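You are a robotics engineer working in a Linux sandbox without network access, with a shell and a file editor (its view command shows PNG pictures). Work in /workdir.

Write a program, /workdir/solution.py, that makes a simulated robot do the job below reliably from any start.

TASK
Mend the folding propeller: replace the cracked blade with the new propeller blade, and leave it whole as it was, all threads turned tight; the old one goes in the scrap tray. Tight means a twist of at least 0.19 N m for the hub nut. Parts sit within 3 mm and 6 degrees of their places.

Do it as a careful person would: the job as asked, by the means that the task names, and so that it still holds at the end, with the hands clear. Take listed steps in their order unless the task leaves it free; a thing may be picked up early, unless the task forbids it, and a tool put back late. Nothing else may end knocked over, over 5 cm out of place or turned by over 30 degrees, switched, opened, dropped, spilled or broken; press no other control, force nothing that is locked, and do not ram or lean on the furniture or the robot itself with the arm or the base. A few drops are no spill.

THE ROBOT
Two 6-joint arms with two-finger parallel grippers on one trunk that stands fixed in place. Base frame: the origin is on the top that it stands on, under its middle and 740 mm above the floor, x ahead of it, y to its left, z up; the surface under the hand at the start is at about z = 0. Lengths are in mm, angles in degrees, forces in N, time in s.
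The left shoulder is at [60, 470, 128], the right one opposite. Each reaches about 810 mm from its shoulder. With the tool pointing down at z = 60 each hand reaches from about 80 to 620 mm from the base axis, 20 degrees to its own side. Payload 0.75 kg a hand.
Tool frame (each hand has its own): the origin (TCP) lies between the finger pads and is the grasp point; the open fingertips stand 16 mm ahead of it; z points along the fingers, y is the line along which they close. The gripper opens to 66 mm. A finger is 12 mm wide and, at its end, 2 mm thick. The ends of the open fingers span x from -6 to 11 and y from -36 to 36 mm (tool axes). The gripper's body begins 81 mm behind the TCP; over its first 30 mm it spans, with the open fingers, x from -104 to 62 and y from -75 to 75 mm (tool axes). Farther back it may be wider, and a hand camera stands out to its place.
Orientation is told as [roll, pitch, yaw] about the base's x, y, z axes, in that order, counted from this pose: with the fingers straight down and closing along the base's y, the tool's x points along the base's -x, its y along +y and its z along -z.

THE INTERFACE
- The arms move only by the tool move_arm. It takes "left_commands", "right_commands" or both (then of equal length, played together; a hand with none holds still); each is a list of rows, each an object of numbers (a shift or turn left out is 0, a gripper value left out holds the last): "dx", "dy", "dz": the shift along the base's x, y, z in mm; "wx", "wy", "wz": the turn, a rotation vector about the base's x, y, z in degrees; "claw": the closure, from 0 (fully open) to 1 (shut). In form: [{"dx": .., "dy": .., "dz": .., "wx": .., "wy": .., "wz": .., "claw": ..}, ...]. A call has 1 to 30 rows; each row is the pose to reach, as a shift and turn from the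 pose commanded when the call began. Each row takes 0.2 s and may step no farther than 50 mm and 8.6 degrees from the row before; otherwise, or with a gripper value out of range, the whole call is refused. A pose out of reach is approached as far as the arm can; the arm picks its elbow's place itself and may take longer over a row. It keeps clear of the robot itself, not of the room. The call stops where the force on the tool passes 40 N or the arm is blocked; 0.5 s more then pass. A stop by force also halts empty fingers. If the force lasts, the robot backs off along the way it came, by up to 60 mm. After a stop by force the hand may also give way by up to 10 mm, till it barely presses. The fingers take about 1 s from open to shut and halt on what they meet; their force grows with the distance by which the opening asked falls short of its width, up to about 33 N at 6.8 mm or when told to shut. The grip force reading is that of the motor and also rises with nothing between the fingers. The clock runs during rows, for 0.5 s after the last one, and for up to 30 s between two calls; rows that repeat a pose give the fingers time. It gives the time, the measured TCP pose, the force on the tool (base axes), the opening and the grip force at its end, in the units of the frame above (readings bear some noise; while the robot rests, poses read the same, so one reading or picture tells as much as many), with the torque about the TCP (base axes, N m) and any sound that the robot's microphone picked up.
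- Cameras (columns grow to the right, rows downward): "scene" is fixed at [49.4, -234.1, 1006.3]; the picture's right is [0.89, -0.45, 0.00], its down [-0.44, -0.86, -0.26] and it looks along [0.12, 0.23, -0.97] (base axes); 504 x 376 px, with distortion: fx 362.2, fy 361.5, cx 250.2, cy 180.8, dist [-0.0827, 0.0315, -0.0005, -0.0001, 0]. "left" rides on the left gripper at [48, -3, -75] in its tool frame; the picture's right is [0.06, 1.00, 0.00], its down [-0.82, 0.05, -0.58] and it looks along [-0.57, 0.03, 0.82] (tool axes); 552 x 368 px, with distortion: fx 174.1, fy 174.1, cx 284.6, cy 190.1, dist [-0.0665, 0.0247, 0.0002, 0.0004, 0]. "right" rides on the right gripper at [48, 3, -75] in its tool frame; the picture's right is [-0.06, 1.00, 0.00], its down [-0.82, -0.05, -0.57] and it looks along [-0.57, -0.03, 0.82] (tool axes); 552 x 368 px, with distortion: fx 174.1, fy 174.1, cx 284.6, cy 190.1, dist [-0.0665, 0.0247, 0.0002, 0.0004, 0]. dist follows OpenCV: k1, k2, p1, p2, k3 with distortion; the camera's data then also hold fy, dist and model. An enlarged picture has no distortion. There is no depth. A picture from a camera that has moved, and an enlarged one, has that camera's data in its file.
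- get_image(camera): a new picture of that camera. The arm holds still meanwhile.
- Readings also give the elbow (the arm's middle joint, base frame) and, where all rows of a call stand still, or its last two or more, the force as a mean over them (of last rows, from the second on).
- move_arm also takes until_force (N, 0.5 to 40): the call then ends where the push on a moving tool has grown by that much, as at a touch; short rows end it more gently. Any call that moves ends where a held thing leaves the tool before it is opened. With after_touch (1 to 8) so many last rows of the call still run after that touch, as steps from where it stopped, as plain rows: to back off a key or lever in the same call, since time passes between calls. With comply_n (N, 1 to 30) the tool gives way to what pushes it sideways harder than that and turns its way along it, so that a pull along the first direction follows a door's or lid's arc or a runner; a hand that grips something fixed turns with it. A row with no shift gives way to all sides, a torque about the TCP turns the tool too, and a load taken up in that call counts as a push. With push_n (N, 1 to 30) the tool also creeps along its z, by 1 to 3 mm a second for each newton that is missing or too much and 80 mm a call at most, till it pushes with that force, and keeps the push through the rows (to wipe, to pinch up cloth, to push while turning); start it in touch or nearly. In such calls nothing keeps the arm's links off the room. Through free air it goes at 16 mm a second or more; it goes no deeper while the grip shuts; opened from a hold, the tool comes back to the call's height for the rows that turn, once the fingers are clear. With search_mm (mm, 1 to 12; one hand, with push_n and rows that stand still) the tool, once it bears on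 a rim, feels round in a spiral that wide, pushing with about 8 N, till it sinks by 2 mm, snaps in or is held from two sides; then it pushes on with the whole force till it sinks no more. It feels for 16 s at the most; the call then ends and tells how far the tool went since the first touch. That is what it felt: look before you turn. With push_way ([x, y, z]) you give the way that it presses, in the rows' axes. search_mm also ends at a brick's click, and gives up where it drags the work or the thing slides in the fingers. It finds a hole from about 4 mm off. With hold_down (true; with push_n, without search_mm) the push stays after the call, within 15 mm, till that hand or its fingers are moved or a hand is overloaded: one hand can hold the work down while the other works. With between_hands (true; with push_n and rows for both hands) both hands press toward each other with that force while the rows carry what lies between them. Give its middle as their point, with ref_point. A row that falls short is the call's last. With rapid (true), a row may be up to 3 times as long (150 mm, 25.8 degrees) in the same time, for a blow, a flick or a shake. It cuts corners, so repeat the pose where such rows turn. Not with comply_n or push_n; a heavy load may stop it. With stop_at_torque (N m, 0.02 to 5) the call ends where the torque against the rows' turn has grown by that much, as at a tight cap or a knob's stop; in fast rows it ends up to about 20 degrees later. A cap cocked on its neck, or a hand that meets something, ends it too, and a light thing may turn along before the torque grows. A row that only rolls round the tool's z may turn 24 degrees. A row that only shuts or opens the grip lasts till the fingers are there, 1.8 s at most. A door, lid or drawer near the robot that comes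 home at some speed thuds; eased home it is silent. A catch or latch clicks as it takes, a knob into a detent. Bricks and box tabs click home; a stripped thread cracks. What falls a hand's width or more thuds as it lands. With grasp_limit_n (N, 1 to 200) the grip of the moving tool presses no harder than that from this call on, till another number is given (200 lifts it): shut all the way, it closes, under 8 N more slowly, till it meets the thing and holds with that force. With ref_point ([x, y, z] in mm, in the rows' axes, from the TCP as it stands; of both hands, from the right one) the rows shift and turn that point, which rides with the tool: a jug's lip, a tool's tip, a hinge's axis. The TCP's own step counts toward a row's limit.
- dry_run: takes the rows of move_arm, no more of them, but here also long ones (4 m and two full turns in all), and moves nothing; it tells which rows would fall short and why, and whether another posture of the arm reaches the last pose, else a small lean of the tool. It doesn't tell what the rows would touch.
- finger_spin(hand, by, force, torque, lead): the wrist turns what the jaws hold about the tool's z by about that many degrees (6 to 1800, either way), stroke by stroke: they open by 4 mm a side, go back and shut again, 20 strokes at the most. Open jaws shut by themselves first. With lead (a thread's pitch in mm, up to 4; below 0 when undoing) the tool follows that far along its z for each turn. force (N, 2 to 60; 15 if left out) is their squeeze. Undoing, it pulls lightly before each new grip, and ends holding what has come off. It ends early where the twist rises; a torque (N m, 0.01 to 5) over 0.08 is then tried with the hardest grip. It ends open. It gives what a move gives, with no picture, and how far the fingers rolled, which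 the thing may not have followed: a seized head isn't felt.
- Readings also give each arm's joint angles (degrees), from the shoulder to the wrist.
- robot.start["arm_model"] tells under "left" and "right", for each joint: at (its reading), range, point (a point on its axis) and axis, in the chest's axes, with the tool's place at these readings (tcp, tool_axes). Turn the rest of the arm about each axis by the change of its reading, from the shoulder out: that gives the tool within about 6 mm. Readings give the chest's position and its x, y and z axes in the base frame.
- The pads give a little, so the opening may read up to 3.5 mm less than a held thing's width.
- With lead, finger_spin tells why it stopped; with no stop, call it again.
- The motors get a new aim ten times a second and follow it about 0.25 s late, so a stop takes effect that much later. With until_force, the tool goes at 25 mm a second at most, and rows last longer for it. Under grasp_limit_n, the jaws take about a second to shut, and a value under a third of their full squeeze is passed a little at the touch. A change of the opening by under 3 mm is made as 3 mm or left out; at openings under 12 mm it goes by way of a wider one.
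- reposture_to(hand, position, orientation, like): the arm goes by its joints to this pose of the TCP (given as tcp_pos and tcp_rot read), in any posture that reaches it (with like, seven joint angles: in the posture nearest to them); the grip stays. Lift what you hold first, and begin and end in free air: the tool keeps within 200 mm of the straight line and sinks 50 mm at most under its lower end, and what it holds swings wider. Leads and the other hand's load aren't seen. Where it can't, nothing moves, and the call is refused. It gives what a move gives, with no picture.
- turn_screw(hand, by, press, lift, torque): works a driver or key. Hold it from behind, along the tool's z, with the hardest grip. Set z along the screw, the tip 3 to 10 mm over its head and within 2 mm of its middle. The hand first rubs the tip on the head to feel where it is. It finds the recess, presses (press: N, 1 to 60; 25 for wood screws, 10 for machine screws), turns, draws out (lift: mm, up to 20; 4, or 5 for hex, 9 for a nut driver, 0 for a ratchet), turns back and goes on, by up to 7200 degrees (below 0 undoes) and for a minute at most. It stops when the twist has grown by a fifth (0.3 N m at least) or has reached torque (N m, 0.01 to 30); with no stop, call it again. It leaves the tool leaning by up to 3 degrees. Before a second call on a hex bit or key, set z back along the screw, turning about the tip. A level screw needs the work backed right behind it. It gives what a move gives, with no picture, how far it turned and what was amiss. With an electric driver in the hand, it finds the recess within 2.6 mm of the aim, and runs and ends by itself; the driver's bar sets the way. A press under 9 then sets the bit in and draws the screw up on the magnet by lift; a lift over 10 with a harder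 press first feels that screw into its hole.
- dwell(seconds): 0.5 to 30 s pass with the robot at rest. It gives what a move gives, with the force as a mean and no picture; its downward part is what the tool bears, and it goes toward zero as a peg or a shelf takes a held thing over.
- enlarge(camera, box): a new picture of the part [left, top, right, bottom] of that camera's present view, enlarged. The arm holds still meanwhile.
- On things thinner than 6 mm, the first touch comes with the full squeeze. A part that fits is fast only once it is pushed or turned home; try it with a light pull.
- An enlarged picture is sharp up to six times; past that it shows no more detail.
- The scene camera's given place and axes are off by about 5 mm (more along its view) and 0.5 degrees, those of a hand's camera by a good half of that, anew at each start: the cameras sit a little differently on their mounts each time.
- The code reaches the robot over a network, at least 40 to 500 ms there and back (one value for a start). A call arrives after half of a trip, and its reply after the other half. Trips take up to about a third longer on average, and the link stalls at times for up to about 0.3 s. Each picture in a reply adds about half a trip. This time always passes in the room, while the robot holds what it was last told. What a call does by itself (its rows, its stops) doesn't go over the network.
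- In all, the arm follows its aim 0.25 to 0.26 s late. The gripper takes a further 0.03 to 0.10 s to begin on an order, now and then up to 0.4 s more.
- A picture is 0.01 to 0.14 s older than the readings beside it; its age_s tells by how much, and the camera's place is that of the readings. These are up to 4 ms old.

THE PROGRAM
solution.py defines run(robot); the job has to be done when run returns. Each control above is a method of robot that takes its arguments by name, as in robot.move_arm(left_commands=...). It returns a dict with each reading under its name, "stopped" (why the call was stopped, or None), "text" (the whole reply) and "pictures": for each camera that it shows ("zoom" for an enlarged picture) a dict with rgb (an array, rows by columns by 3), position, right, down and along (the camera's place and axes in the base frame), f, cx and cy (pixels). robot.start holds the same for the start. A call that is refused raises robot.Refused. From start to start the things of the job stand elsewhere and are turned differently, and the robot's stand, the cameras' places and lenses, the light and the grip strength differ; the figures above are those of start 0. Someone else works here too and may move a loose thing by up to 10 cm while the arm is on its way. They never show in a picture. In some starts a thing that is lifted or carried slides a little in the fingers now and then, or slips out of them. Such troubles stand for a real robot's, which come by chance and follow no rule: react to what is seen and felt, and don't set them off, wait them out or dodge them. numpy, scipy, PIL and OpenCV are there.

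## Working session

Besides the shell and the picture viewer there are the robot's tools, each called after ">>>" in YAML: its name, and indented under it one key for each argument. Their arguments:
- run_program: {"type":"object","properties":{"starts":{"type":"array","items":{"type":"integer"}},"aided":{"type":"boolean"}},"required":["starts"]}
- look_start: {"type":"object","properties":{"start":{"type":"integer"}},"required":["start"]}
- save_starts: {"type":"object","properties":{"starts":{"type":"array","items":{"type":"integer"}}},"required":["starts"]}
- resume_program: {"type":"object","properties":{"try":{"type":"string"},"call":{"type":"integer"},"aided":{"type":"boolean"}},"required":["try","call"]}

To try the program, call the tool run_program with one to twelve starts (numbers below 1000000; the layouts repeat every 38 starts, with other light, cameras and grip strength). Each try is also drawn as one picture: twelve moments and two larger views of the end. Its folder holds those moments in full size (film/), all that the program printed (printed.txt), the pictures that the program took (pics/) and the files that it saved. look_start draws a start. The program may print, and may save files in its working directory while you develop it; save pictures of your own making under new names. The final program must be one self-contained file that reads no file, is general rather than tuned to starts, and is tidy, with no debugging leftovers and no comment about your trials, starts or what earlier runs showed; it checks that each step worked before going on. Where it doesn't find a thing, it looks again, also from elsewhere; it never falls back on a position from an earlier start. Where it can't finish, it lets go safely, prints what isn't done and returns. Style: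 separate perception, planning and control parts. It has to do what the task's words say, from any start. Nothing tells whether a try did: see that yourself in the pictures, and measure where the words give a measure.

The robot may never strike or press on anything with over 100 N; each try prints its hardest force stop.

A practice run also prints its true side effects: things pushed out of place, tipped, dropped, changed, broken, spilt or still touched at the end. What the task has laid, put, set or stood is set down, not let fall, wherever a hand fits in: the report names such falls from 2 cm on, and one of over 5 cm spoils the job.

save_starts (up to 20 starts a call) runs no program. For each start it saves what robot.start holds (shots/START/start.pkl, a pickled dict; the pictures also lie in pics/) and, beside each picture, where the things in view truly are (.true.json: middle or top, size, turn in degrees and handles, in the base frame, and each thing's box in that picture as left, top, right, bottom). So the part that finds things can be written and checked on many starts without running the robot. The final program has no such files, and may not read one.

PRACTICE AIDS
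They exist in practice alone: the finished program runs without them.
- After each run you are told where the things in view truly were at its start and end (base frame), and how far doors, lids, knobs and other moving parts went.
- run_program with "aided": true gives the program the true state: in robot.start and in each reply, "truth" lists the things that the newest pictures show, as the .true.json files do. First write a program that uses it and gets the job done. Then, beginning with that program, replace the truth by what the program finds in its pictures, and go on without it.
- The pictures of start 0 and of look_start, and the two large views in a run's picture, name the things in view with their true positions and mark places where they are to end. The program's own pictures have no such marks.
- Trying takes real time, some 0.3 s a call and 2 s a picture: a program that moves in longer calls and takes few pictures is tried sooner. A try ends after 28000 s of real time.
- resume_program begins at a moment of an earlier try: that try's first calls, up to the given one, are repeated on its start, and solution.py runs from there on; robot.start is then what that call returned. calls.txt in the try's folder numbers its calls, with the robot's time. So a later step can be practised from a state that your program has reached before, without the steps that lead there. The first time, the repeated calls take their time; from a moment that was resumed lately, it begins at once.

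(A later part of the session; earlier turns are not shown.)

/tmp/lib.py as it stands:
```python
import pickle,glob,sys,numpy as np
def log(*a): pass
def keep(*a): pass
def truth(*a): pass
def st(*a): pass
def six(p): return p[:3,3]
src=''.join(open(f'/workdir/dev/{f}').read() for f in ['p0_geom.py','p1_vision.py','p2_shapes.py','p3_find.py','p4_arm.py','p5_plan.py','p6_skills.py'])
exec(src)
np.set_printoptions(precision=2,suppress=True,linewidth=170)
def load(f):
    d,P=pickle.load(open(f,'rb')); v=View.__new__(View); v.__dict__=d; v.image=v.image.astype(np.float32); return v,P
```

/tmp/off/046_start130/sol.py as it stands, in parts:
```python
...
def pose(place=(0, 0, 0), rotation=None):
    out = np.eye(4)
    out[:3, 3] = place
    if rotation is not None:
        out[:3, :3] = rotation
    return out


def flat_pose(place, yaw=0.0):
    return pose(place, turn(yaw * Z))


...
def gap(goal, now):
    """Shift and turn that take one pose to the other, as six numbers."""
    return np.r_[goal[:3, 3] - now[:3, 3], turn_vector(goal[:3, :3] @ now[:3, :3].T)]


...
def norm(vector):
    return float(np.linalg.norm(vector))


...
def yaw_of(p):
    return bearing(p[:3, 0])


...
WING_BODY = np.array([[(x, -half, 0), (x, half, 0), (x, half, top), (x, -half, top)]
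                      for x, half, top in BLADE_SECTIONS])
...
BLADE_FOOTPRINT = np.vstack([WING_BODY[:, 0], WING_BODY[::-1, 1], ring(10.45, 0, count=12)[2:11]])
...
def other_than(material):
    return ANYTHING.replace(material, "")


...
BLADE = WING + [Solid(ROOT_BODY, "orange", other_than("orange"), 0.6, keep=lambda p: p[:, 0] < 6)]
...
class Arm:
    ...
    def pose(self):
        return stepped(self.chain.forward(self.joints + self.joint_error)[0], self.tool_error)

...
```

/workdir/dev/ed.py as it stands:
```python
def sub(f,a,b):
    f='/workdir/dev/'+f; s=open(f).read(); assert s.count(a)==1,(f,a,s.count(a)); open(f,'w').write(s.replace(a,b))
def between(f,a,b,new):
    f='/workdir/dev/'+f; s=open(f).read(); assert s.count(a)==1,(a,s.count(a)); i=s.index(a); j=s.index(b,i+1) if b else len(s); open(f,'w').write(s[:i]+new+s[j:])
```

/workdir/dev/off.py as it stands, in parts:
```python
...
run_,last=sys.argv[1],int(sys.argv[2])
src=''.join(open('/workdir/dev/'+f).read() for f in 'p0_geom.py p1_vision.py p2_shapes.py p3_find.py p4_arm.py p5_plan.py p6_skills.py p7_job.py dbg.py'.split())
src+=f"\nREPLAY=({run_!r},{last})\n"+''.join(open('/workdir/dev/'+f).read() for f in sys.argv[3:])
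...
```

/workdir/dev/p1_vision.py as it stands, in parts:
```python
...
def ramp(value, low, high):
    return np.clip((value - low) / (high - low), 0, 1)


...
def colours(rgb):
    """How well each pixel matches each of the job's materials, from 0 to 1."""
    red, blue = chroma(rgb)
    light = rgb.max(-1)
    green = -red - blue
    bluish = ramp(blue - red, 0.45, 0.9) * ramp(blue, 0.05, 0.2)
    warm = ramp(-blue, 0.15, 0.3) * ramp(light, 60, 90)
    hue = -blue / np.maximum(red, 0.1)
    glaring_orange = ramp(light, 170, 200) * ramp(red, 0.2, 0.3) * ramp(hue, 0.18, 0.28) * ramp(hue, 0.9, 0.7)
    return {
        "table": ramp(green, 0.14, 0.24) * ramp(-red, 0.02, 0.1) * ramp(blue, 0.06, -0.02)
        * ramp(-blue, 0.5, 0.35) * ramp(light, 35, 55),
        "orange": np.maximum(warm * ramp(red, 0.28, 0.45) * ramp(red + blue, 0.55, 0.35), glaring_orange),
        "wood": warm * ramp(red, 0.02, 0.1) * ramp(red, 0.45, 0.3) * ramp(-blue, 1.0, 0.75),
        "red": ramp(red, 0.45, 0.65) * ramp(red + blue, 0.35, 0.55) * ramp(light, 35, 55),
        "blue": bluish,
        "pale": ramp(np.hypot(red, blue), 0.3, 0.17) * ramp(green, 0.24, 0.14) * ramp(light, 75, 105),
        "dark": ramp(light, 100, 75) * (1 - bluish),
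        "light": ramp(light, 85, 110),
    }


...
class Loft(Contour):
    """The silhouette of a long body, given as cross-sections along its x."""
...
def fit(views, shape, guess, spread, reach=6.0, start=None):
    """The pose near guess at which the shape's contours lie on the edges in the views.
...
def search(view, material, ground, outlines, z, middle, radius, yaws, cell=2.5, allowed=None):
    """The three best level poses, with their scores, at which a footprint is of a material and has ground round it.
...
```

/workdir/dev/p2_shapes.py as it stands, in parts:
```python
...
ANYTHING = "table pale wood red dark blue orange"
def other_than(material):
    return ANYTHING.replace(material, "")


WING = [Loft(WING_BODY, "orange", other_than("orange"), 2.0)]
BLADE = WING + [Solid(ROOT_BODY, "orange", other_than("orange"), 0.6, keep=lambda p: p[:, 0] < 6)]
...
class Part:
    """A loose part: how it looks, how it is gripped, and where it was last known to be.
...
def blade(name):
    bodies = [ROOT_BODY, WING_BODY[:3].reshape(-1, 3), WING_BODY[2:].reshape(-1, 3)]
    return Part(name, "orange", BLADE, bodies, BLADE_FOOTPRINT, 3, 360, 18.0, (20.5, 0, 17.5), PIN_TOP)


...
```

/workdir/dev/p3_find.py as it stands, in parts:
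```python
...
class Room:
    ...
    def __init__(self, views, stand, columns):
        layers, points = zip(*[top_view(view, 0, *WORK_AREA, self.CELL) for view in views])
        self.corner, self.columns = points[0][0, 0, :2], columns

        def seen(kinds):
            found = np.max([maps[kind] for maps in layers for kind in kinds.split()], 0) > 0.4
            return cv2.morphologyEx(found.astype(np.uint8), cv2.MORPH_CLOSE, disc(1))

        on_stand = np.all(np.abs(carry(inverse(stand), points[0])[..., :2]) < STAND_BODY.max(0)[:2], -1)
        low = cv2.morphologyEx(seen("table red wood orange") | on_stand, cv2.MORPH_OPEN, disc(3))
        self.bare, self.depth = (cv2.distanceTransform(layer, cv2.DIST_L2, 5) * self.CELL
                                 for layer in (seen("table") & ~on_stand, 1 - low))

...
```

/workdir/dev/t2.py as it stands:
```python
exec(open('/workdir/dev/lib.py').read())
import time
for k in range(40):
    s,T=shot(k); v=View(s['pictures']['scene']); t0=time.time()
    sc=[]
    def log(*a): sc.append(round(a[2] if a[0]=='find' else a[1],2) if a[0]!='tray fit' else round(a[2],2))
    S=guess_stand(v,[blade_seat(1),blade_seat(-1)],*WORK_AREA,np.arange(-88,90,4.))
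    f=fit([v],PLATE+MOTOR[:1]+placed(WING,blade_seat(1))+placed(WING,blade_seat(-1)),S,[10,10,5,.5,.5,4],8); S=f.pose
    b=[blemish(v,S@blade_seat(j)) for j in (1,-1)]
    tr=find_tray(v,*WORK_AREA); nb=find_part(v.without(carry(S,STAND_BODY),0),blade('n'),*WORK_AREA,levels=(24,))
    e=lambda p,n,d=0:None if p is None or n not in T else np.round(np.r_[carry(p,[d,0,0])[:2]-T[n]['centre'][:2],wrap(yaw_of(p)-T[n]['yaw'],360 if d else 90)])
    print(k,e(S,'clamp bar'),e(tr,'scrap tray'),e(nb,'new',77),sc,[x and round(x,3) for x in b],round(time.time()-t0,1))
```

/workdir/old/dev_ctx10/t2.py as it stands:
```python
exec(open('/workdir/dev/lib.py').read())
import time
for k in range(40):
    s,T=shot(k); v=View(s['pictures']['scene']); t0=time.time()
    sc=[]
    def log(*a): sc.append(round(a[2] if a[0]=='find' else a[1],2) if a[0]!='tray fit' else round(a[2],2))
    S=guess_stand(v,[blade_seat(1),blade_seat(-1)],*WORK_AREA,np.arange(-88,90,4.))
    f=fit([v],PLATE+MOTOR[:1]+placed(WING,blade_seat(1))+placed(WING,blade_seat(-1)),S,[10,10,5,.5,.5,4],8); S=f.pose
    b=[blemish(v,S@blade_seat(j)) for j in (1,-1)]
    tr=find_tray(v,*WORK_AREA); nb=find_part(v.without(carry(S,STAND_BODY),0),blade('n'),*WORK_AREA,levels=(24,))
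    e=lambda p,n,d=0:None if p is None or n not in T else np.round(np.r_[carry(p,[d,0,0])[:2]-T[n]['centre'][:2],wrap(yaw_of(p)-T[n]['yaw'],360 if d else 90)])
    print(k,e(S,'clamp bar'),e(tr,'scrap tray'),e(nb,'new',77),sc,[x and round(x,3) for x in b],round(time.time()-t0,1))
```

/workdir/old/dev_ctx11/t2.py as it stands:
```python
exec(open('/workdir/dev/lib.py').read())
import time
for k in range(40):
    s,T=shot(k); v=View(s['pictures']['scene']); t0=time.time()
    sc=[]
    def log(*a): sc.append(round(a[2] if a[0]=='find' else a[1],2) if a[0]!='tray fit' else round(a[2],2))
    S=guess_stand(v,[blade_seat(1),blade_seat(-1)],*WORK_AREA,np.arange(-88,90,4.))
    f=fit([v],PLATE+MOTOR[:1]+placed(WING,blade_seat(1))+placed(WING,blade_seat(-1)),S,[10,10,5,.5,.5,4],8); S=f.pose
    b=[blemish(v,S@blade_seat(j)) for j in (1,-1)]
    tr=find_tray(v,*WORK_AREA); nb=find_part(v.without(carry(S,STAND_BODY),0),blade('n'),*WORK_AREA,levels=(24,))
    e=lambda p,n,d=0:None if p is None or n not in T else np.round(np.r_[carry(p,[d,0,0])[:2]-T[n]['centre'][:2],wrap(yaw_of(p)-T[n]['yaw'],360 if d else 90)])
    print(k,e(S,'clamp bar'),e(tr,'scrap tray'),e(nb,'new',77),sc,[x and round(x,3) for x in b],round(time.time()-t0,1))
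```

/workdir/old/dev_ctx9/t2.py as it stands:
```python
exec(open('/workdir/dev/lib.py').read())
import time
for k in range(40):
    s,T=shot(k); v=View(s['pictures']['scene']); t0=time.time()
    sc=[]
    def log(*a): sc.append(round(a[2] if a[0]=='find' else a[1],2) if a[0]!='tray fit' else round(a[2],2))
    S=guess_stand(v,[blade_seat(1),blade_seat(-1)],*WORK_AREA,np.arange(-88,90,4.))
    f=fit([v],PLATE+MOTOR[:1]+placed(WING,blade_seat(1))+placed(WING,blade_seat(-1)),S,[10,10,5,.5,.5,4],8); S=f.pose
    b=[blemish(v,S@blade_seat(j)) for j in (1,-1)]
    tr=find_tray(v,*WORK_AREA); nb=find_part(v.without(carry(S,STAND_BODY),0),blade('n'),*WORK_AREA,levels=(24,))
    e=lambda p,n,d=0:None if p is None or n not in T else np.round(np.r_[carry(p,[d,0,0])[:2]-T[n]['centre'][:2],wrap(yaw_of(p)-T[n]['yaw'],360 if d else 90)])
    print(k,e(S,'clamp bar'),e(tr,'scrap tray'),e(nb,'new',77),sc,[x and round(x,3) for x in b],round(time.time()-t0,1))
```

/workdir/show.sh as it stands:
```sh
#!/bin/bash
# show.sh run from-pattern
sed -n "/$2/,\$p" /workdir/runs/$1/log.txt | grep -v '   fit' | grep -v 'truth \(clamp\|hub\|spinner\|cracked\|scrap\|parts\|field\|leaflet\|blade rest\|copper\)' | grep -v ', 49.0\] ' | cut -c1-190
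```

View /tmp/m.png

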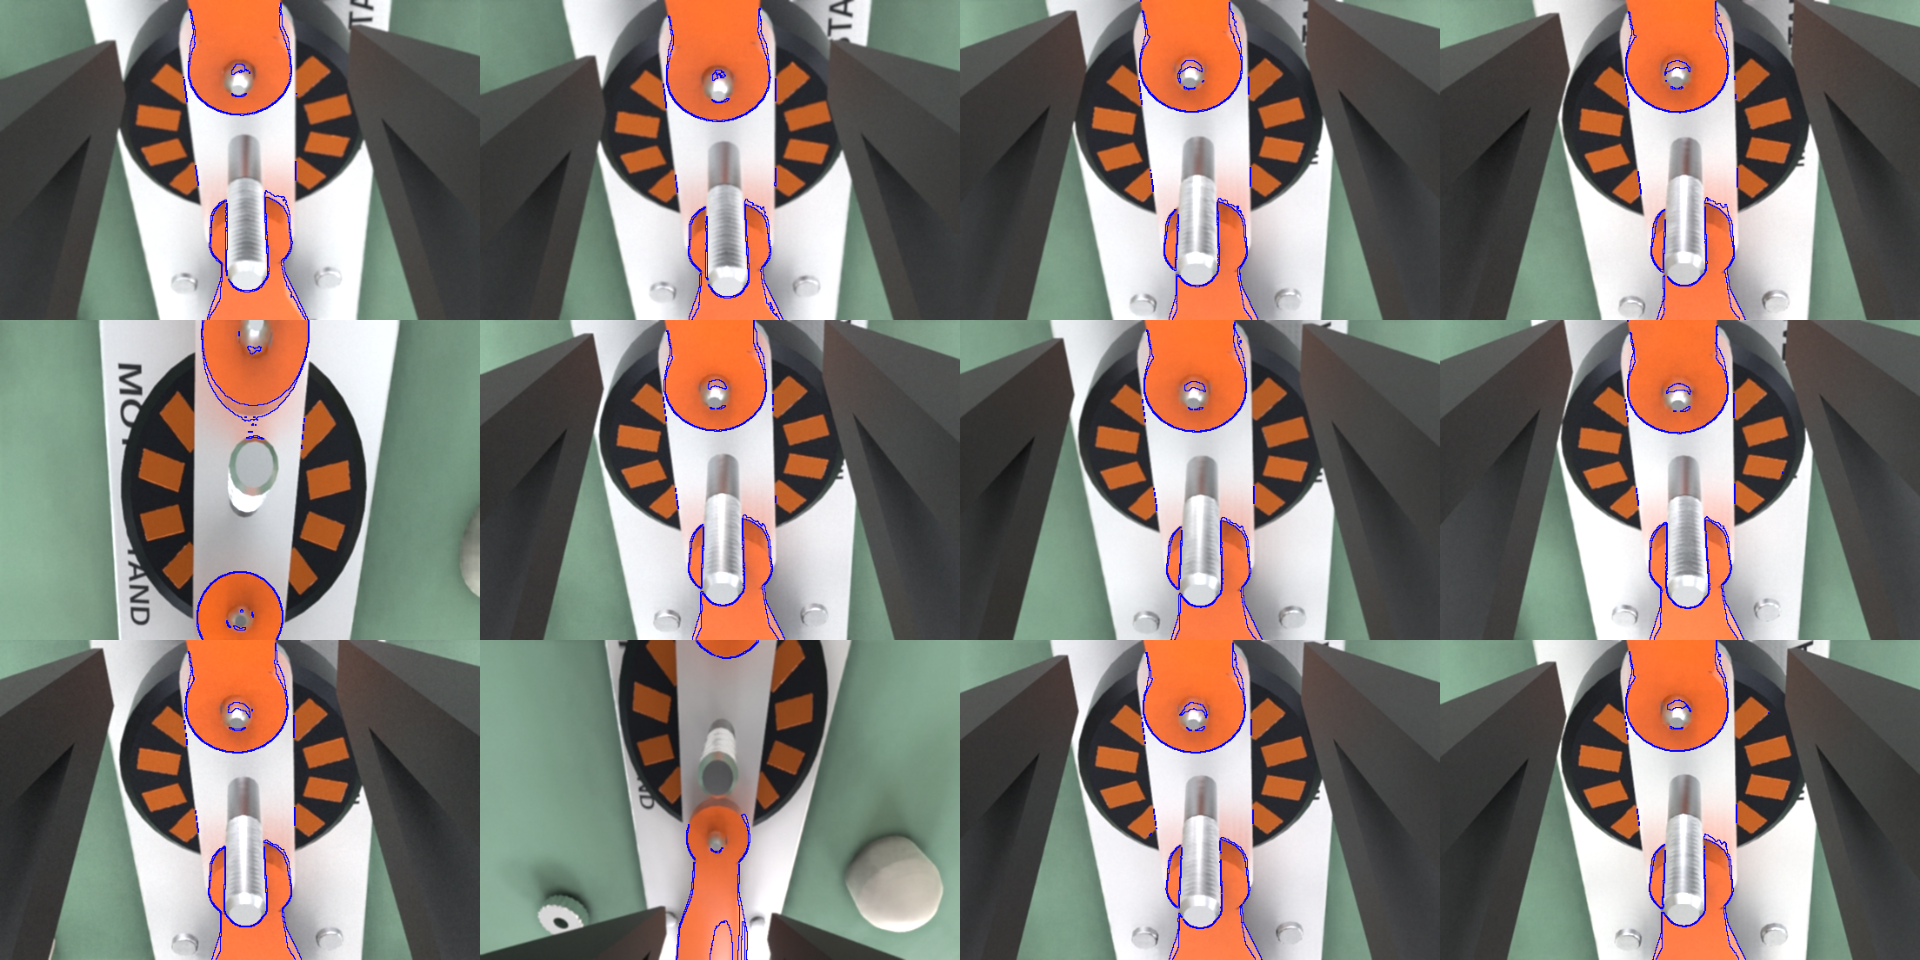

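```bash
cd /workdir/dev; cp /tmp/p1_old.py p1_vision.py; python3 - <<'E'
from ed import *
sub('p1_vision.py','''    warm = ramp(-blue, 0.15, 0.3) * ramp(light, 60, 90)
''','''    warm = ramp(-blue, 0.15, 0.3) * ramp(light, 60, 90)
    hue = -blue / np.maximum(red, 0.1)
''')
sub('p1_vision.py','''        "wood":''','''        "glare": ramp(light, 170, 200) * ramp(red, 0.2, 0.3) * ramp(hue, 0.18, 0.28) * ramp(hue, 0.9, 0.7),
        "wood":''')
sub('p1_vision.py','''from 0 to 1."""''','''from 0 to 1. Glare is that of orange."""''')
E
cat > /tmp/g.py <<'E'
exec(open('/tmp/lib.py').read())
B2=[Loft(WING_BODY, "orange glare", other_than("orange"), 2.0),BLADE[1]]
import random,re
random.seed(1)
for tag in ['find','close','load','seat','intray','side']:
    F=sorted(glob.glob(f'/workdir/runs/04[5-9]*/v*_{tag}.pkl')); random.shuffle(F); R=[]
    for f in F[:500]:
        v,P=load(f)
        if not P: continue
        a=fit([v],BLADE,P[0],[3,3,3,1,1,3],4)
        if a.support<0.3 or a.count<40: continue
        b=fit([v],B2,P[0],[3,3,3,1,1,3],4)
        R.append((b.support-a.support,norm(gap(a.pose,b.pose)[:2]),abs(gap(a.pose,b.pose)[2]),norm(gap(a.pose,b.pose)[3:])))
        if len(R)>=100: break
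    R=np.array(R); print(tag,len(R),'dsup',np.percentile(R[:,0],[0,10,50,90,100]),'dxy',np.percentile(R[:,1],[50,90,100]),'dz',np.percentile(R[:,2],[50,90,100]),'drot',np.percentile(R[:,3],[50,90,100]))
v,P=load('/workdir/runs/049_start142/v321_find.pkl')
for m in ('orange','orange glare'):
    g=search(v,m,other_than('orange'),[BLADE_FOOTPRINT],7,(268,286),170,np.arange(0,360,4.))
    print(m,[(round(s,2),p[:2,3],yaw_of(p)) for s,p in g])
for S in (BLADE,B2):
    r=fit([v],S,flat_pose((268,286,4),-83.6),[8,8,4,1,1,5],8); print(r.support,r.count,r.pose[:3,3])
E
python3 /tmp/g.py
```

```text
find 100 dsup [0.   0.   0.   0.01 0.08] dxy [0.   0.02 0.11] dz [0.   0.04 0.33] drot [0.   0.04 0.67]
close 100 dsup [-0.01  0.    0.    0.    0.  ] dxy [0. 0. 0.] dz [0. 0. 0.] drot [0.   0.   0.02]
load 100 dsup [0.   0.   0.   0.   0.15] dxy [0.   0.   0.07] dz [0.   0.   0.04] drot [0.   0.   1.52]
seat 28 dsup [0. 0. 0. 0. 0.] dxy [0. 0. 0.] dz [0. 0. 0.] drot [0. 0. 0.]
intray 51 dsup [0.   0.   0.   0.03 0.1 ] dxy [0.   0.06 0.17] dz [0.   0.32 0.75] drot [0.   0.16 0.45]
side 100 dsup [-0.02  0.    0.    0.11  0.27] dxy [0.   0.15 0.66] dz [0.   0.13 0.74] drot [0.   0.21 1.25]
orange [(0.28, array([270.5, 291. ]), -84.00000000000003), (0.28, array([285.5, 146. ]), 96.00000000000001), (0.23, array([225.5, 353.5]), -64.0)]
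orange glare [(0.75, array([270.5, 291. ]), -84.00000000000003), (0.73, array([285.5, 141. ]), 96.00000000000001), (0.4, array([270.5, 351. ]), -87.99999999999999)]
0.5593869731800766 146 [270.01 288.31   3.81]
0.8199233716475096 214 [269.94 288.69   4.74]
```

```bash
cd /workdir/dev; python3 - <<'E'
from ed import *
sub('p2_shapes.py','''    return ANYTHING.replace(material, "")''','''    return " ".join(kind for kind in ANYTHING.split() if kind not in material)''')
sub('p2_shapes.py','''WING = [Loft(WING_BODY, "orange", ''','''WING = [Loft(WING_BODY, "orange glare", ''')
sub('p2_shapes.py','''return Part(name, "orange", BLADE''','''return Part(name, "orange glare", BLADE''')
sub('p3_find.py','''seen("table red wood orange")''','''seen("table red wood orange glare")''')
E
cd ..; ./show.sh 049_start143 'fit the new' | grep -v press | head -120
```

```text
#209 ===== fit the new blade 388.90
#211 find new blade [0.93, 0.92, 0.92, 0.92, 0.5, 0.5]
#211    truth propeller blade [146.0, 313.0, 28.0] 16.00 0
#214 find new blade [0.95, 0.94, 0.92, 0.91, 0.54, 0.5]
#214    truth propeller blade [146.0, 313.0, 28.0] 16.00 0
#214 grip new blade left [20.5  0.  17.5  0.   0.   0. ] [ 79.78 289.61  25.32  -0.16  -2.21  16.07] 22.17
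#217 find new blade [0.94, 0.94, 0.92, 0.91, 0.54, 0.45]
#217    truth propeller blade [146.0, 313.0, 28.0] 16.00 0
#221 close new blade [ 77.12 286.22  28.76  -0.2    0.26  15.12] [-0.28 -0.33  0.5  -0.35  0.4  -0.18] 0.95 352 [0.04 0.04 0.23 0.34 0.19 0.05]
#225 shut on new blade left [ 97.36 290.65  46.11  -0.36   0.93  15.55] F [-1.4, -3.2, 0.2] T [0.05, -0.06, -0.01] w 17.00 g 32.80 t 428.60
#228    unsure [ 0.07  0.1   1.16 -0.14  0.4  -0.5 ] 0.71 0.49
#228 load new blade [20.46  0.1  18.81 -0.25 -0.67  0.11] [ 0.06  0.1   1.14 -0.08  0.   -0.32] 0.70 206 [0.03 0.02 0.13 0.21 0.24 0.12]
#229 DROP ('new blade', 1, 'carry', 0.32) [ 92.25 234.19 117.14  -1.73   0.18  -3.47]
#232 TROUBLE the held thing left the tool 439.20
#232    truth propeller blade [160.0, 250.0, 2.0] 10.00 177
#232    truth propeller blade [156.0, 144.0, 39.0] 72.00 19
#238 find new blade [0.89, 0.87, 0.76, 0.75, 0.62, 0.62, 0.46, 0.46, 0.42]
#238    truth propeller blade [160.0, 250.0, 2.0] 10.00 177
#238    truth propeller blade [156.0, 144.0, 39.0] 72.00 19
#242 uprightness 0.59 130 0.74 157
#242    truth propeller blade [160.0, 250.0, 2.0] 10.00 177
#242    truth propeller blade [156.0, 144.0, 39.0] 72.00 19
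#242 grip new blade left [  0.08   0.    18.4    0.   -20.     0.  ] [ 94.41 235.77   9.92  -0.72   1.77   9.24] 10.00
#245 find new blade [0.86, 0.84, 0.67, 0.65, 0.48, 0.47, 0.43, 0.43, 0.4]
#245    truth propeller blade [160.0, 250.0, 2.0] 10.00 177
#245    truth propeller blade [156.0, 144.0, 39.0] 72.00 19
#249 close new blade [ 86.62 227.69   5.1   -0.68   3.22   9.21] [-0.87 -0.98  0.54 -0.28  0.6  -0.18] 0.91 344 [0.1  0.05 0.18 0.49 0.14 0.06]
#253 shut on new blade left [ 88.21 225.1   29.19  -1.74 -16.75   9.55] F [-1.1, 2.8, 10.4] T [0.49, -0.13, 0.07] w 0.00 g 26.10 t 478.40
#253 TROUBLE the new blade is not in the fingers 478.40
#253    truth propeller blade [166.0, 225.0, 2.0] 6.00 177
#253    truth propeller blade [156.0, 144.0, 39.0] 72.00 19
#260 find new blade [0.83, 0.82, 0.69, 0.69, 0.56, 0.56, 0.44, 0.41, 0.38]
#260    truth propeller blade [166.0, 225.0, 2.0] 7.00 177
#260    truth propeller blade [156.0, 144.0, 39.0] 72.00 19
#264 uprightness 0.72 158 0.97 204
#264    truth propeller blade [166.0, 225.0, 2.0] 7.00 177
#264    truth propeller blade [156.0, 144.0, 39.0] 72.00 19
#264 grip new blade left [  0.08   0.    18.4    0.   -20.     0.  ] [ 97.5  212.43   1.16  -0.46   0.43   7.08] 5.00
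#267 find new blade [0.76, 0.75, 0.6, 0.58, 0.46, 0.45, 0.44, 0.42, 0.33]
#267    truth propeller blade [166.0, 225.0, 2.0] 7.00 177
#267    truth propeller blade [156.0, 144.0, 39.0] 72.00 19
#271 close new blade [ 91.83 207.43   4.23  -0.96   3.24   5.97] [-0.87 -0.19  1.13 -0.58  0.99 -0.19] 0.90 337 [0.11 0.05 0.17 0.51 0.12 0.06]
#277 shut on new blade left [ 93.33 207.4   21.57  -1.05 -16.79   6.06] F [1.4, -1.4, 0.5] T [0.01, 0.04, 0.0] w 19.80 g 33.10 t 526.70
#280 load new blade [ 6.72  0.11 17.29 -0.15 19.89 -0.62] [ 0.28  0.11  1.13 -0.03 -0.14 -0.33] 0.77 201 [0.12 0.05 0.34 0.47 0.12 0.19]
#280 turnover [-39.15 168.03   0.     0.     0.   -30.32] 6.31 208
#283 over left [ 10.08 139.73 172.79  -2.1   85.44 -32.37] F [-0.4, 1.0, 3.6] T [-0.12, -0.41, 0.25] w 19.80 g 32.90 t 540.20
#283    truth propeller blade [-27.0, 163.0, 105.0] 142.00 75
#283    truth propeller blade [151.0, 127.0, 34.0] 56.00 22
#285 STOPPED move_arm stopped in row 11 (left hand): the force on the tool passed its limit at 50 N (the readings are from after the
#286 TROUBLE the left arm did not get there: stopped in row 11 (left hand): the force on the tool passed its limit at 50 N (the readings are from after the stop); the commanded pose is now t
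#286    truth propeller blade [-18.0, 166.0, 76.0] 135.00 54
#286    truth propeller blade [151.0, 127.0, 34.0] 56.00 22
#288 heard: thud
#291 STOPPED move_arm stopped in row 6 (left hand): the force on the tool passed its limit at 45 N (the readings are from after the 
#294 find new blade [0.9, 0.87, 0.84, 0.83, 0.45, 0.45]
#294    truth propeller blade [16.0, 179.0, 4.0] 120.00 0
#294    truth propeller blade [151.0, 127.0, 34.0] 56.00 22
#297 bearing [ 6.92  1.36 -0.55 -0.28  1.03 -0.11] 0.29 89 [0.88 2.9  1.63 0.66 0.67 0.29]
#297 bearing [ 5.93  6.32 -5.1  -0.02  0.1  -0.  ] 0.41 128 [0.65 0.16 0.92 0.46 0.73 0.21]
#297 find new blade [0.86, 0.83, 0.71, 0.71, 0.58, 0.57, 0.46, 0.45, 0.43]
#297    truth propeller blade [16.0, 179.0, 4.0] 120.00 0
#297    truth propeller blade [151.0, 127.0, 34.0] 56.00 22
#301 uprightness 0.82 178 0.71 160
#301    truth propeller blade [16.0, 179.0, 4.0] 120.00 0
#301    truth propeller blade [151.0, 127.0, 34.0] 56.00 22
#304 uprightness 0.79 162 0.74 155
#304    truth propeller blade [16.0, 179.0, 4.0] 120.00 0
#304    truth propeller blade [151.0, 127.0, 34.0] 56.00 22
#304 grip new blade left [20.5  0.  17.5  0.   0.   0. ] [ 68.1  110.55  -3.15   0.22   0.9  119.56] 4.43
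#307 bearing [-1.5   0.32  1.48  0.28  0.02  0.22] 0.22 39 [0.91 1.38 2.05 0.79 0.94 0.37]
#307 bearing [-1.25  1.88  0.67 -0.05 -0.01  0.04] 0.23 39 [2.56 0.73 6.8  2.94 1.12 1.18]
#307 find new blade [0.82, 0.81, 0.61, 0.6, 0.42, 0.42, 0.41, 0.41, 0.35]
#307    truth propeller blade [16.0, 179.0, 4.0] 120.00 0
#307    truth propeller blade [151.0, 127.0, 34.0] 56.00 22
#311 close new blade [ 67.53 111.    -0.44  -0.07   0.7  119.48] [-0.97  0.68 -0.18  0.22 -0.32 -0.24] 0.89 330 [0.05 0.06 0.24 0.25 0.39 0.06]
#318 shut on new blade left [ 57.01 127.86  15.78   0.04   1.33 119.32] F [0.3, 3.5, -0.1] T [-0.32, 0.1, 0.04] w 16.30 g 33.60 t 608.90
#321 load new blade [18.78  0.13 17.08 -0.25 -0.8   0.06] [-0.68  0.13  0.4  -0.37 -0.17  0.22] 0.94 274 [0.03 0.04 0.13 0.38 0.09 0.05]
#325 load new blade [18.8   0.1  17.36 -0.31 -1.2   0.08] [ 0.02 -0.03  0.28 -0.06 -0.4   0.02] 0.73 211 [0.05 0.05 0.19 0.49 0.24 0.09]
#325 bearing [-1.23  1.87 -2.26 -0.3  -0.09  0.09] 0.04 25 [0.53 0.57 0.52 0.91 0.94 0.52]
#325 bearing [-7.91 -5.97  2.6  -0.19 -0.11 -0.13] 0.93 544 [0.04 0.14 0.11 0.21 0.08 0.05]
#328 load new blade [18.73  0.09 17.39 -0.09 -1.23  0.12] [-0.07 -0.01  0.03  0.22 -0.03  0.04] 0.65 190 [0.07 0.05 0.2  0.5  0.41 0.14]
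#328 bearing [ 0.54 -0.26  0.43  0.02  0.04  0.12] 0.95 538 [0.04 0.13 0.08 0.2  0.07 0.04]
#331    unsure [ 0.05  0.08 -0.14 -0.86 -0.02  0.15] 0.59 0.48
#331 load new blade [18.78  0.1  17.28 -0.26 -1.21  0.19] [ 0.04  0.02 -0.11 -0.16  0.02  0.07] 0.57 165 [0.07 0.03 0.19 0.26 0.25 0.13]
#331 bearing [-0.04 -0.16 -0.23  0.02 -0.05  0.07] 0.95 534 [0.03 0.12 0.07 0.18 0.07 0.04]
#340 load new blade [18.79  0.07 17.23  0.15 -1.05  0.07] [ 0.01 -0.04 -0.05  0.41  0.16 -0.12] 0.62 179 [0.07 0.05 0.19 0.47 0.37 0.13]
#340 bearing [ 0.38  0.2   0.71 -0.09 -0.01 -0.09] 0.96 538 [0.03 0.12 0.07 0.18 0.07 0.04]
#340 line up [ 1.25 -1.31 -0.11 -1.09 -0.41  0.41]
#343    unsure [-0.07  0.06  0.05 -0.61 -0.5   0.27] 0.58 0.96
#343 load new blade [18.76  0.08 17.28  0.04 -1.06  0.13] [-0.03  0.01  0.05 -0.11 -0.01  0.06] 0.59 171 [0.07 0.03 0.2  0.27 0.28 0.15]
#343 bearing [ 0.03 -0.14 -0.16  0.05 -0.02  0.01] 0.96 538 [0.03 0.11 0.07 0.18 0.07 0.04]
#343 line up [-0.3   0.46  0.21 -0.71  0.12  0.09]
#346 load new blade [18.69 -0.02 17.3   0.64 -1.3   0.06] [-0.07 -0.1   0.02  0.6  -0.24 -0.06] 0.60 174 [0.07 0.05 0.21 0.52 0.41 0.14]
#346 bearing [-0.09  0.06  0.08 -0.12 -0.    0.05] 0.95 530 [0.03 0.1  0.06 0.16 0.07 0.04]
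#346 slid left [176.36   3.65  69.6   -0.17   0.95 -90.14] F [3.8, -19.0, -1.4] T [0.42, 0.0, -0.03] w 16.30 g 33.10 t 644.50
#346    miss [ 0.38 -0.3   7.39  0.35 -0.81 -0.12]
#347    miss [ 0.12  0.28  0.1   0.27 -0.12 -0.06]
#352 bearing [-0.48 -0.83  0.79  0.04  0.01 -0.09] 0.90 535 [0.04 0.1  0.08 0.15 0.07 0.04]
#352 seat new blade (45.0,) [ 0.22 -0.43 46.83  0.42 -0.52 -0.03] 0.70 246
#352 wing [ 0.02 -0.28 -0.83  0.03 -0.17  0.11] 0.68 108
#352 ===== keep the good blade in its place 653.00
#355 bearing [ 0.76 -0.04 -1.55  0.23 -0.01  0.02] 0.84 498 [0.07 0.19 0.3  0.16 0.17 0.05]
#357 bearing [-0.23  0.59 -0.04 -0.05  0.05 -0.05] 0.87 757 [0.04 0.13 0.15 0.15 0.08 0.04]
#357 seat good blade (np.float64(45.0), np.float64(51.0), np.float64(57.0)) [-0.    0.   45.7   0.03 -0.   -0.  ] 0.01 2
#360 bearing [ 0.65 -0.3   0.36 -0.13  0.04  0.01] 0.75 473 [0.08 0.1  0.23 0.15 0.2  0.05]
#360 find good blade [0.94, 0.92, 0.83, 0.82, 0.7, 0.69, 0.44, 0.42, 0.42]
#360    truth propeller blade [151.0, 127.0, 34.0] 56.00 22
#364 uprightness 0.80 186 0.57 136
#364    truth propeller blade [151.0, 127.0, 34.0] 56.00 22
#364 grip good blade right [18.52  0.   17.85  0.   -8.    0.  ] [124.46  67.79   5.07  -9.3  -21.68  55.42] 80.74
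#365 drag [149.99  98.75  40.45   0.     0.   -45.32] [-55.43 -22.96   0.  ]
#379 drag from right [150.11  99.39  41.3    0.55   0.42 -45.43] F [3.8, 16.9, 19.4] T [-0.59, -0.01, 0.02] w 0.00 g 25.80 t 707.50
#379    truth propeller blade [150.0, 127.0, 34.0] 56.00 22
#380 drag to right [ 93.58  74.42  29.56  -0.4   -0.36 -45.09] F [1.7, 27.3, -1.4] T [-0.45, 0.08, 0.03] w 0.00 g 26.00 t 712.20
#380    truth propeller blade [126.0, 105.0, 12.0] 40.00 7
#386 bearing [ 1.64  3.47 -1.61  0.3   0.18  0.04] 0.61 282 [0.22 0.24 0.41 0.22 0.27 0.09]
#386 find good blade [0.94, 0.91, 0.81, 0.79, 0.64, 0.63, 0.46, 0.43, 0.38]
#386    truth propeller blade [126.0, 105.0, 12.0] 40.00 7
#390 uprightness 0.95 216 0.58 130
#390    truth propeller blade [126.0, 105.0, 12.0] 40.00 7
```

```bash
cd /workdir; cat /tmp/t2.py; python3 /tmp/t2.py 049_start143 283-292 | cut -c1-420; ./show.sh 049_start143 'keep the good' | grep -v press | sed -n 18,110p; ls runs/049_start143 | head -20
```

```text
import pickle,sys
R=pickle.load(open(f'/workdir/runs/{sys.argv[1]}/rec.pkl','rb'))
for a in sys.argv[2:]:
    lo,hi=map(int,a.split('-'))
    for n in range(lo,hi+1):
        name,kw,r=R[n]; c=kw.get('left_commands') or kw.get('right_commands') or [{}]
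        s='right' if 'right_commands' in kw else 'left'
        print(n,name,len(c),{k:round(v,2) for k,v in c[-1].items()},r.get(s+'_tcp_pos'),r.get(s+'_force'),r.get(s+'_gripper_width'),(r.get('stopped') or '')[:20])
    print()
283 get_image 1 {} None None None 
284 move_arm 2 {'dx': 0.0, 'dy': 0.0, 'dz': 0.0, 'wx': 0.0, 'wy': 0.0, 'wz': 0.0, 'claw': 1.0} [0.5, 141.3, 182.5] [-1.4, -1.7, 3.8] 20.5 
285 move_arm 16 {'dx': 69.27, 'dy': -44.51, 'dz': -58.32, 'wx': -23.52, 'wy': -37.98, 'wz': 1.0} [25.0, 122.0, 143.8] [-2.2, 4.7, -2.2] 20.5 stopped in row 11 (l
286 reposture_to 1 {} [25.1, 122.1, 143.7] [-1.5, 2.5, 2.7] 20.5 
287 reposture_to 1 {} [25.1, 122.1, 143.6] [-2.6, 2.8, 2.2] 20.5 
288 move_arm 1 {'dx': 0.0, 'dy': 0.0, 'dz': 0.0, 'wx': 0.0, 'wy': 0.0, 'wz': 0.0, 'claw': 0.48} [25.1, 122.1, 143.5] [-1.6, 2.4, 4.0] 34.5 
289 reposture_to 1 {} [25.1, 122.1, 143.4] [-2.2, 3.3, 1.9] 34.5 
290 move_arm 1 {'dx': 0.0, 'dy': 0.0, 'dz': 0.0, 'wx': 0.0, 'wy': 0.0, 'wz': 0.0, 'claw': 0.0} [25.1, 122.1, 143.3] [-2.2, 2.7, 2.4] 66.0 
291 move_arm 19 {'dx': 30.52, 'dy': -10.36, 'dz': 20.59, 'wx': -64.65, 'wy': -33.09, 'wz': -51.14} [24.3, 131.2, 134.8] [0.2, -3.0, 0.6] 66.0 stopped in row 6 (le
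292 reposture_to 1 {} [24.2, 131.1, 134.9] [-0.7, 1.8, 2.7] 66.0 

#386    truth propeller blade [126.0, 105.0, 12.0] 40.00 7
#390 uprightness 0.95 216 0.58 130
#390    truth propeller blade [126.0, 105.0, 12.0] 40.00 7
#390 grip good blade left [20.5  0.  17.5  0.   0.   0. ] [79.86 56.97  7.97 -0.8  -1.83 38.7 ] 71.79
#390 drag [114.83  81.07  28.4    0.     0.   -90.32] [-77.78  77.78   0.  ]
#401 drag from left [114.64  79.99  27.24  -0.12  -0.35 -90.51] F [-2.0, 2.3, 14.5] T [0.31, -0.1, -0.06] w 0.00 g 22.70 t 760.20
#401    truth propeller blade [126.0, 105.0, 12.0] 40.00 7
#402 drag to left [ 36.44 158.78  26.65   0.11  -0.56 -90.21] F [-1.2, -13.4, -2.7] T [0.42, 0.03, 0.02] w 0.00 g 23.20 t 767.10
#402    truth propeller blade [107.0, 116.0, 11.0] 15.00 4
#406 find good blade [0.86, 0.74, 0.73, 0.73, 0.61, 0.61, 0.45, 0.42, 0.39]
#406    truth propeller blade [107.0, 116.0, 11.0] 15.00 4
#410 uprightness 0.87 195 0.70 161
#410    truth propeller blade [107.0, 116.0, 11.0] 15.00 4
#410 grip good blade left [  17.24    0.     17.93    0.    -15.   -180.  ] [41.35 94.88  7.09  0.61 -1.83 13.74] 4.00
#413 bearing [ 0.31 -0.04  0.05 -0.    0.01  0.02] 1.00 49 [0.41 3.   2.98 0.99 1.   0.13]
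#413 bearing [ 0.31 -0.04  0.05 -0.    0.    0.02] 1.00 49 [ 1.96 15.   14.89  3.97  3.99  0.48]
#413 find good blade [0.59, 0.57, 0.46, 0.45, 0.44, 0.37, 0.33, 0.32, 0.26]
#413    truth propeller blade [107.0, 116.0, 11.0] 15.00 4
#417 close good blade [43.84 93.38  1.54 -0.93 -4.37 14.76] [-1.22 -0.24 -0.35 -0.48 -1.58  0.39] 0.89 266 [0.21 0.07 0.25 0.47 0.31 0.06]
#422 shut on good blade left [  58.38   97.11   21.92    1.56  -10.61 -165.59] F [-0.9, -0.8, 0.9] T [-0.1, 0.07, 0.05] w 17.70 g 32.60 t 804.10
#425 load good blade [-11.36   0.22  23.43   0.1  -15.23 179.53] [-0.36  0.22  0.64 -0.69  0.25 -0.33] 0.80 142 [0.23 0.04 0.28 0.47 0.23 0.09]
#428 load good blade [-11.51   0.15  23.64  -0.04 -15.06 179.68] [-0.14 -0.07  0.22  0.13 -0.17  0.12] 0.43 78 [0.27 0.1  0.37 0.77 0.24 0.11]
#428 bearing [-0.39 -3.46 -0.52  0.22  0.37  0.05] 0.24 42 [0.19 1.05 0.45 0.43 0.41 0.35]
#428 bearing [-0.5  -4.05 -0.51  0.29  0.39  0.18] 0.27 48 [0.19 0.84 0.47 0.4  0.42 0.37]
#428 TROUBLE the left hand does not see the stand 813.70
#428    truth propeller blade [164.0, 149.0, 103.0] 89.00 1
#433 heard: thud
#435 find good blade [0.03, 0.03, 0.03, 0.02, 0.02, 0.02]
#435    truth propeller blade [192.0, 116.0, 10.0] 34.00 178
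#437 find good blade [0.11, 0.11, 0.11, 0.1, 0.1, 0.1]
#437    truth propeller blade [192.0, 116.0, 10.0] 34.00 178
#439 find good blade [0.02, 0.02, 0.02, 0.02, 0.01, 0.01]
#439    truth propeller blade [192.0, 116.0, 10.0] 34.00 178
#441 find good blade [0.21, 0.21, 0.2, 0.2, 0.18, 0.17]
#441    truth propeller blade [192.0, 116.0, 10.0] 34.00 178
#444 find good blade [0.23, 0.22, 0.2, 0.2, 0.17, 0.15]
#444    truth propeller blade [192.0, 116.0, 10.0] 34.00 178
#446 find good blade [0.16, 0.16, 0.14, 0.14, 0.12, 0.12]
#446    truth propeller blade [192.0, 116.0, 10.0] 34.00 178
#446 TROUBLE the good blade is not to be seen 870.00
#446    truth propeller blade [192.0, 116.0, 10.0] 34.00 178
#453 find good blade [0.22, 0.19, 0.14, 0.09, 0.06, 0.04, 0.02, 0.01, 0.0]
#453    truth propeller blade [192.0, 116.0, 10.0] 34.00 178
#455 find good blade [0.11, 0.11, 0.11, 0.11, 0.11, 0.1]
#455    truth propeller blade [192.0, 116.0, 10.0] 34.00 178
#457 find good blade [0.34, 0.34, 0.33, 0.32, 0.29, 0.27]
#457    truth propeller blade [192.0, 116.0, 10.0] 34.00 178
#460 bearing [-0.55 -3.59  1.13 -0.06 -0.22  0.04] 0.80 506 [0.08 0.08 0.22 0.13 0.18 0.05]
#460 find good blade [0.91, 0.89, 0.81, 0.8, 0.65, 0.65, 0.45, 0.42, 0.4]
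#460    truth propeller blade [192.0, 116.0, 10.0] 34.00 178
#464 uprightness 0.70 164 0.93 211
#464    truth propeller blade [192.0, 116.0, 10.0] 34.00 178
#464 grip good blade right [  0.08   0.    18.4    0.   -20.     0.  ] [141.38  72.24  10.55  -1.19  -0.69  33.95] 111.41
#465 drag [181.45  94.55  30.09   0.     0.   -45.32] [-110.    0.    0.]
#472 drag from right [181.96  99.31  38.25   1.16   0.83 -45.37] F [5.3, 28.2, 18.0] T [-0.79, -0.03, 0.05] w 0.00 g 25.40 t 942.10
#472    truth propeller blade [192.0, 116.0, 10.0] 34.00 178
#473 STOPPED move_arm stopped in row 6 (right hand): the force on the tool passed its limit at 40 N (the readings are from after the
#474 TROUBLE the right arm did not get there: stopped in row 6 (right hand): the force on the tool passed its limit at 40 N (the readings are from after the stop); the commanded pose is now 
#474    truth propeller blade [192.0, 116.0, 10.0] 34.00 178
#482 bearing [-0.02 -0.49 -0.26 -0.09 -0.08 -0.04] 0.79 479 [0.08 0.22 0.34 0.16 0.18 0.05]
#482 find good blade [0.92, 0.91, 0.8, 0.79, 0.64, 0.64, 0.43, 0.43, 0.39]
#482    truth propeller blade [192.0, 116.0, 10.0] 34.00 178
#486 uprightness 0.69 162 0.93 211
#486    truth propeller blade [192.0, 116.0, 10.0] 34.00 178
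#486 grip good blade right [  0.08   0.    18.4    0.   -20.     0.  ] [140.5   70.97   6.44  -0.15  -0.08  34.25] 124.71
#487 drag [180.5   93.46  25.5    0.     0.   -45.32] [-110.    0.    0.]
#492 drag from right [180.38  96.25  43.35   0.84   0.54 -45.19] F [4.1, 31.6, 19.4] T [-0.76, -0.18, 0.0] w 0.00 g 25.70 t 995.60
#492    truth propeller blade [192.0, 116.0, 10.0] 34.00 178
#493 STOPPED move_arm stopped in row 7 (right hand): the force on the tool passed its limit at 40 N (the readings are from after the
#494 TROUBLE the right arm did not get there: stopped in row 7 (right hand): the force on the tool passed its limit at 40 N (the readings are from after the stop); the commanded pose is now 
#494    truth propeller blade [192.0, 116.0, 10.0] 34.00 178
#502 bearing [-0.2  -0.04  0.11  0.15  0.06 -0.02] 0.81 487 [0.08 0.22 0.34 0.17 0.18 0.05]
#502 find good blade [0.91, 0.89, 0.8, 0.79, 0.65, 0.65, 0.44, 0.42, 0.38]
#502    truth propeller blade [192.0, 116.0, 10.0] 34.00 178
#506 uprightness 0.71 165 0.93 211
#506    truth propeller blade [192.0, 116.0, 10.0] 34.00 178
#506 grip good blade right [  0.08   0.    18.4    0.   -20.     0.  ] [140.48  70.9    6.19  -0.41  -0.31  34.27] 125.23
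#507 drag [180.45  93.4   25.43   0.     0.   -45.32] [-110.    0.    0.]
#511 drag from right [179.57  96.19  43.33   0.96   0.74 -45.26] F [0.3, 13.7, 18.8] T [-0.66, -0.06, -0.02] w 0.00 g 25.40 t 1048.40
#511    truth propeller blade [192.0, 116.0, 10.0] 34.00 178
#512 STOPPED move_arm stopped in row 9 (right hand): the force on the tool passed its limit at 40 N (the readings are from after the
#513 TROUBLE the right arm did not get there: stopped in row 9 (right hand): the force on the tool passed its limit at 40 N (the readings are from after the stop); the commanded pose is now 
#513    truth propeller blade [192.0, 116.0, 10.0] 34.00 178
#521 bearing [ 0.   -0.1   0.01 -0.1  -0.06  0.01] 0.81 489 [0.08 0.22 0.34 0.17 0.18 0.05]
#521 find good blade [0.92, 0.89, 0.8, 0.79, 0.65, 0.65, 0.44, 0.41, 0.37]
#521    truth propeller blade [192.0, 116.0, 10.0] 34.00 178
#525 uprightness 0.70 163 0.94 212
#525    truth propeller blade [192.0, 116.0, 10.0] 34.00 178
#525 grip good blade right [  0.08   0.    18.4    0.   -20.     0.  ] [140.52  71.02   6.33  -0.25  -0.15  34.23] 124.92
#526 drag [180.52  93.49  25.45   0.     0.   -45.32] [-110.    0.    0.]
#532 STOPPED move_arm stopped in row 6 (right hand): the force on the tool passed its limit at 40 N (the readings are from after the
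#533 TROUBLE the right arm did not get there: stopped in row 6 (right hand): the force on the tool passed its limit at 40 N (the readings are from after the stop); the commanded pose is now 
#533    truth propeller blade [192.0, 116.0, 10.0] 34.00 178
calls.txt
film
film.png
log.txt
pics
printed.txt
rec.pkl
room.png
solution.py
v010_scene.pkl
v010_scene.png
v014_mount.pkl
v014_mount.png
v016_bearing.pkl
v016_bearing.png
v017_wing0.pkl
v017_wing0.png
v018_wing1.pkl
v018_wing1.png
v022_mount.pkl
```

```bash
cd /workdir; ls runs/049_start143/film; python3 - <<'E'
import pickle,cv2,numpy as np
R=pickle.load(open('/workdir/runs/049_start143/rec.pkl','rb'))
print(R[0][2]['pictures']['scene']['position'])
for n in (282,284,285,291,293):
    r=R[n][2]; print(n,r['left_joint angles'],r['left_elbow'],r['left_tcp_pos'],r['left_tcp_rot'],r['left_torque']); print(r['text'][:400] if r.get('stopped') else '')
E
cd dev; python3 pic.py 049_start143:283,285,291,294 ; cat pic.py
```

```text
00_0s.png
01_40s.png
02_74s.png
03_142s.png
04_234s.png
05_331s.png
06_468s.png
07_596s.png
08_736s.png
09_882s.png
10_996s.png
11_1176s.png
[-441.4  571.  1131.6]
282 [74.9, 27.9, 0.0, 96.4, 58.1, 122.3, 41.7] [110.1, 284.0, 364.9] [0.4, 141.0, 182.6] [-36.3, 85.2, -65.3] [-0.12, -0.41, 0.25]

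284 [74.9, 28.0, 0.0, 96.5, 58.1, 122.5, 41.7] [110.0, 283.0, 365.0] [0.5, 141.3, 182.5] [-37.4, 85.4, -66.5] [-0.16, -0.39, 0.27]

285 [74.6, 28.7, 0.0, 89.5, 44.0, 114.4, 42.4] [111.9, 280.9, 363.0] [25.0, 122.0, 143.8] [2.3, 67.5, -28.8] [-0.22, -0.34, 0.24]
time: 545.4
left_tcp_pos: [25.0, 122.0, 143.8]
left_tcp_rot: [2.3, 67.5, -28.8]
left_force: [-2.2, 4.7, -2.2]
left_torque: [-0.22, -0.34, 0.24]
left_gripper_width: 20.5
left_grasp_force: 8.2
left_joint angles: [74.6, 28.7, 0.0, 89.5, 44.0, 114.4, 42.4]
left_elbow: [111.9, 280.9, 363.0]
right_tcp_pos: [324.4, -457.2, 278.9]
right_tcp_rot: [3.6, -1.8, -1.4]
right_force: [1.6, -0.5, 1.1]
right_torque
291 [77.3, 28.7, 0.0, 88.5, 37.0, 114.7, 41.0] [103.1, 279.1, 363.1] [24.3, 131.2, 134.8] [7.9, 62.6, -30.6] [0.07, -0.06, -0.16]
time: 553.9
left_tcp_pos: [24.3, 131.2, 134.8]
left_tcp_rot: [7.9, 62.6, -30.6]
left_force: [0.2, -3.0, 0.6]
left_torque: [0.07, -0.06, -0.16]
left_gripper_width: 66.0
left_grasp_force: 0.1
left_joint angles: [77.3, 28.7, 0.0, 88.5, 37.0, 114.7, 41.0]
left_elbow: [103.1, 279.1, 363.1]
right_tcp_pos: [324.2, -457.1, 279.2]
right_tcp_rot: [3.6, -1.9, -1.4]
right_force: [-2.1, 0.2, -2.2]
right_torque
293 [0.3, -17.7, 0.0, 100.7, 2.6, 96.4, -1.6] [25.0, 470.0, 431.9] [325.4, 459.6, 268.8] [-2.5, -0.8, -2.2] [0.12, 0.42, 0.03]

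import pickle,sys,cv2,numpy as np
out=[]
for a in sys.argv[1:]:
    D,n=a.split(':'); R=pickle.load(open(f'/workdir/runs/{D}/rec.pkl','rb'))
    for n in n.split(','):
        for k,v in R[int(n)][2]['pictures'].items():
            im=cv2.imdecode(np.frombuffer(v['rgb'],np.uint8),1)[:,:,::-1]; c=np.zeros((376,560,3),np.uint8); c[:im.shape[0],:im.shape[1]]=im[:376,:560]
            cv2.putText(c,f'{D} {n} {k}',(3,14),0,0.5,(0,255,255),1); out.append(c)
while len(out)%3: out.append(np.zeros_like(out[0]))
cv2.imwrite('/tmp/m.png',np.vstack([np.hstack(out[i:i+3]) for i in range(0,len(out),3)]))
```

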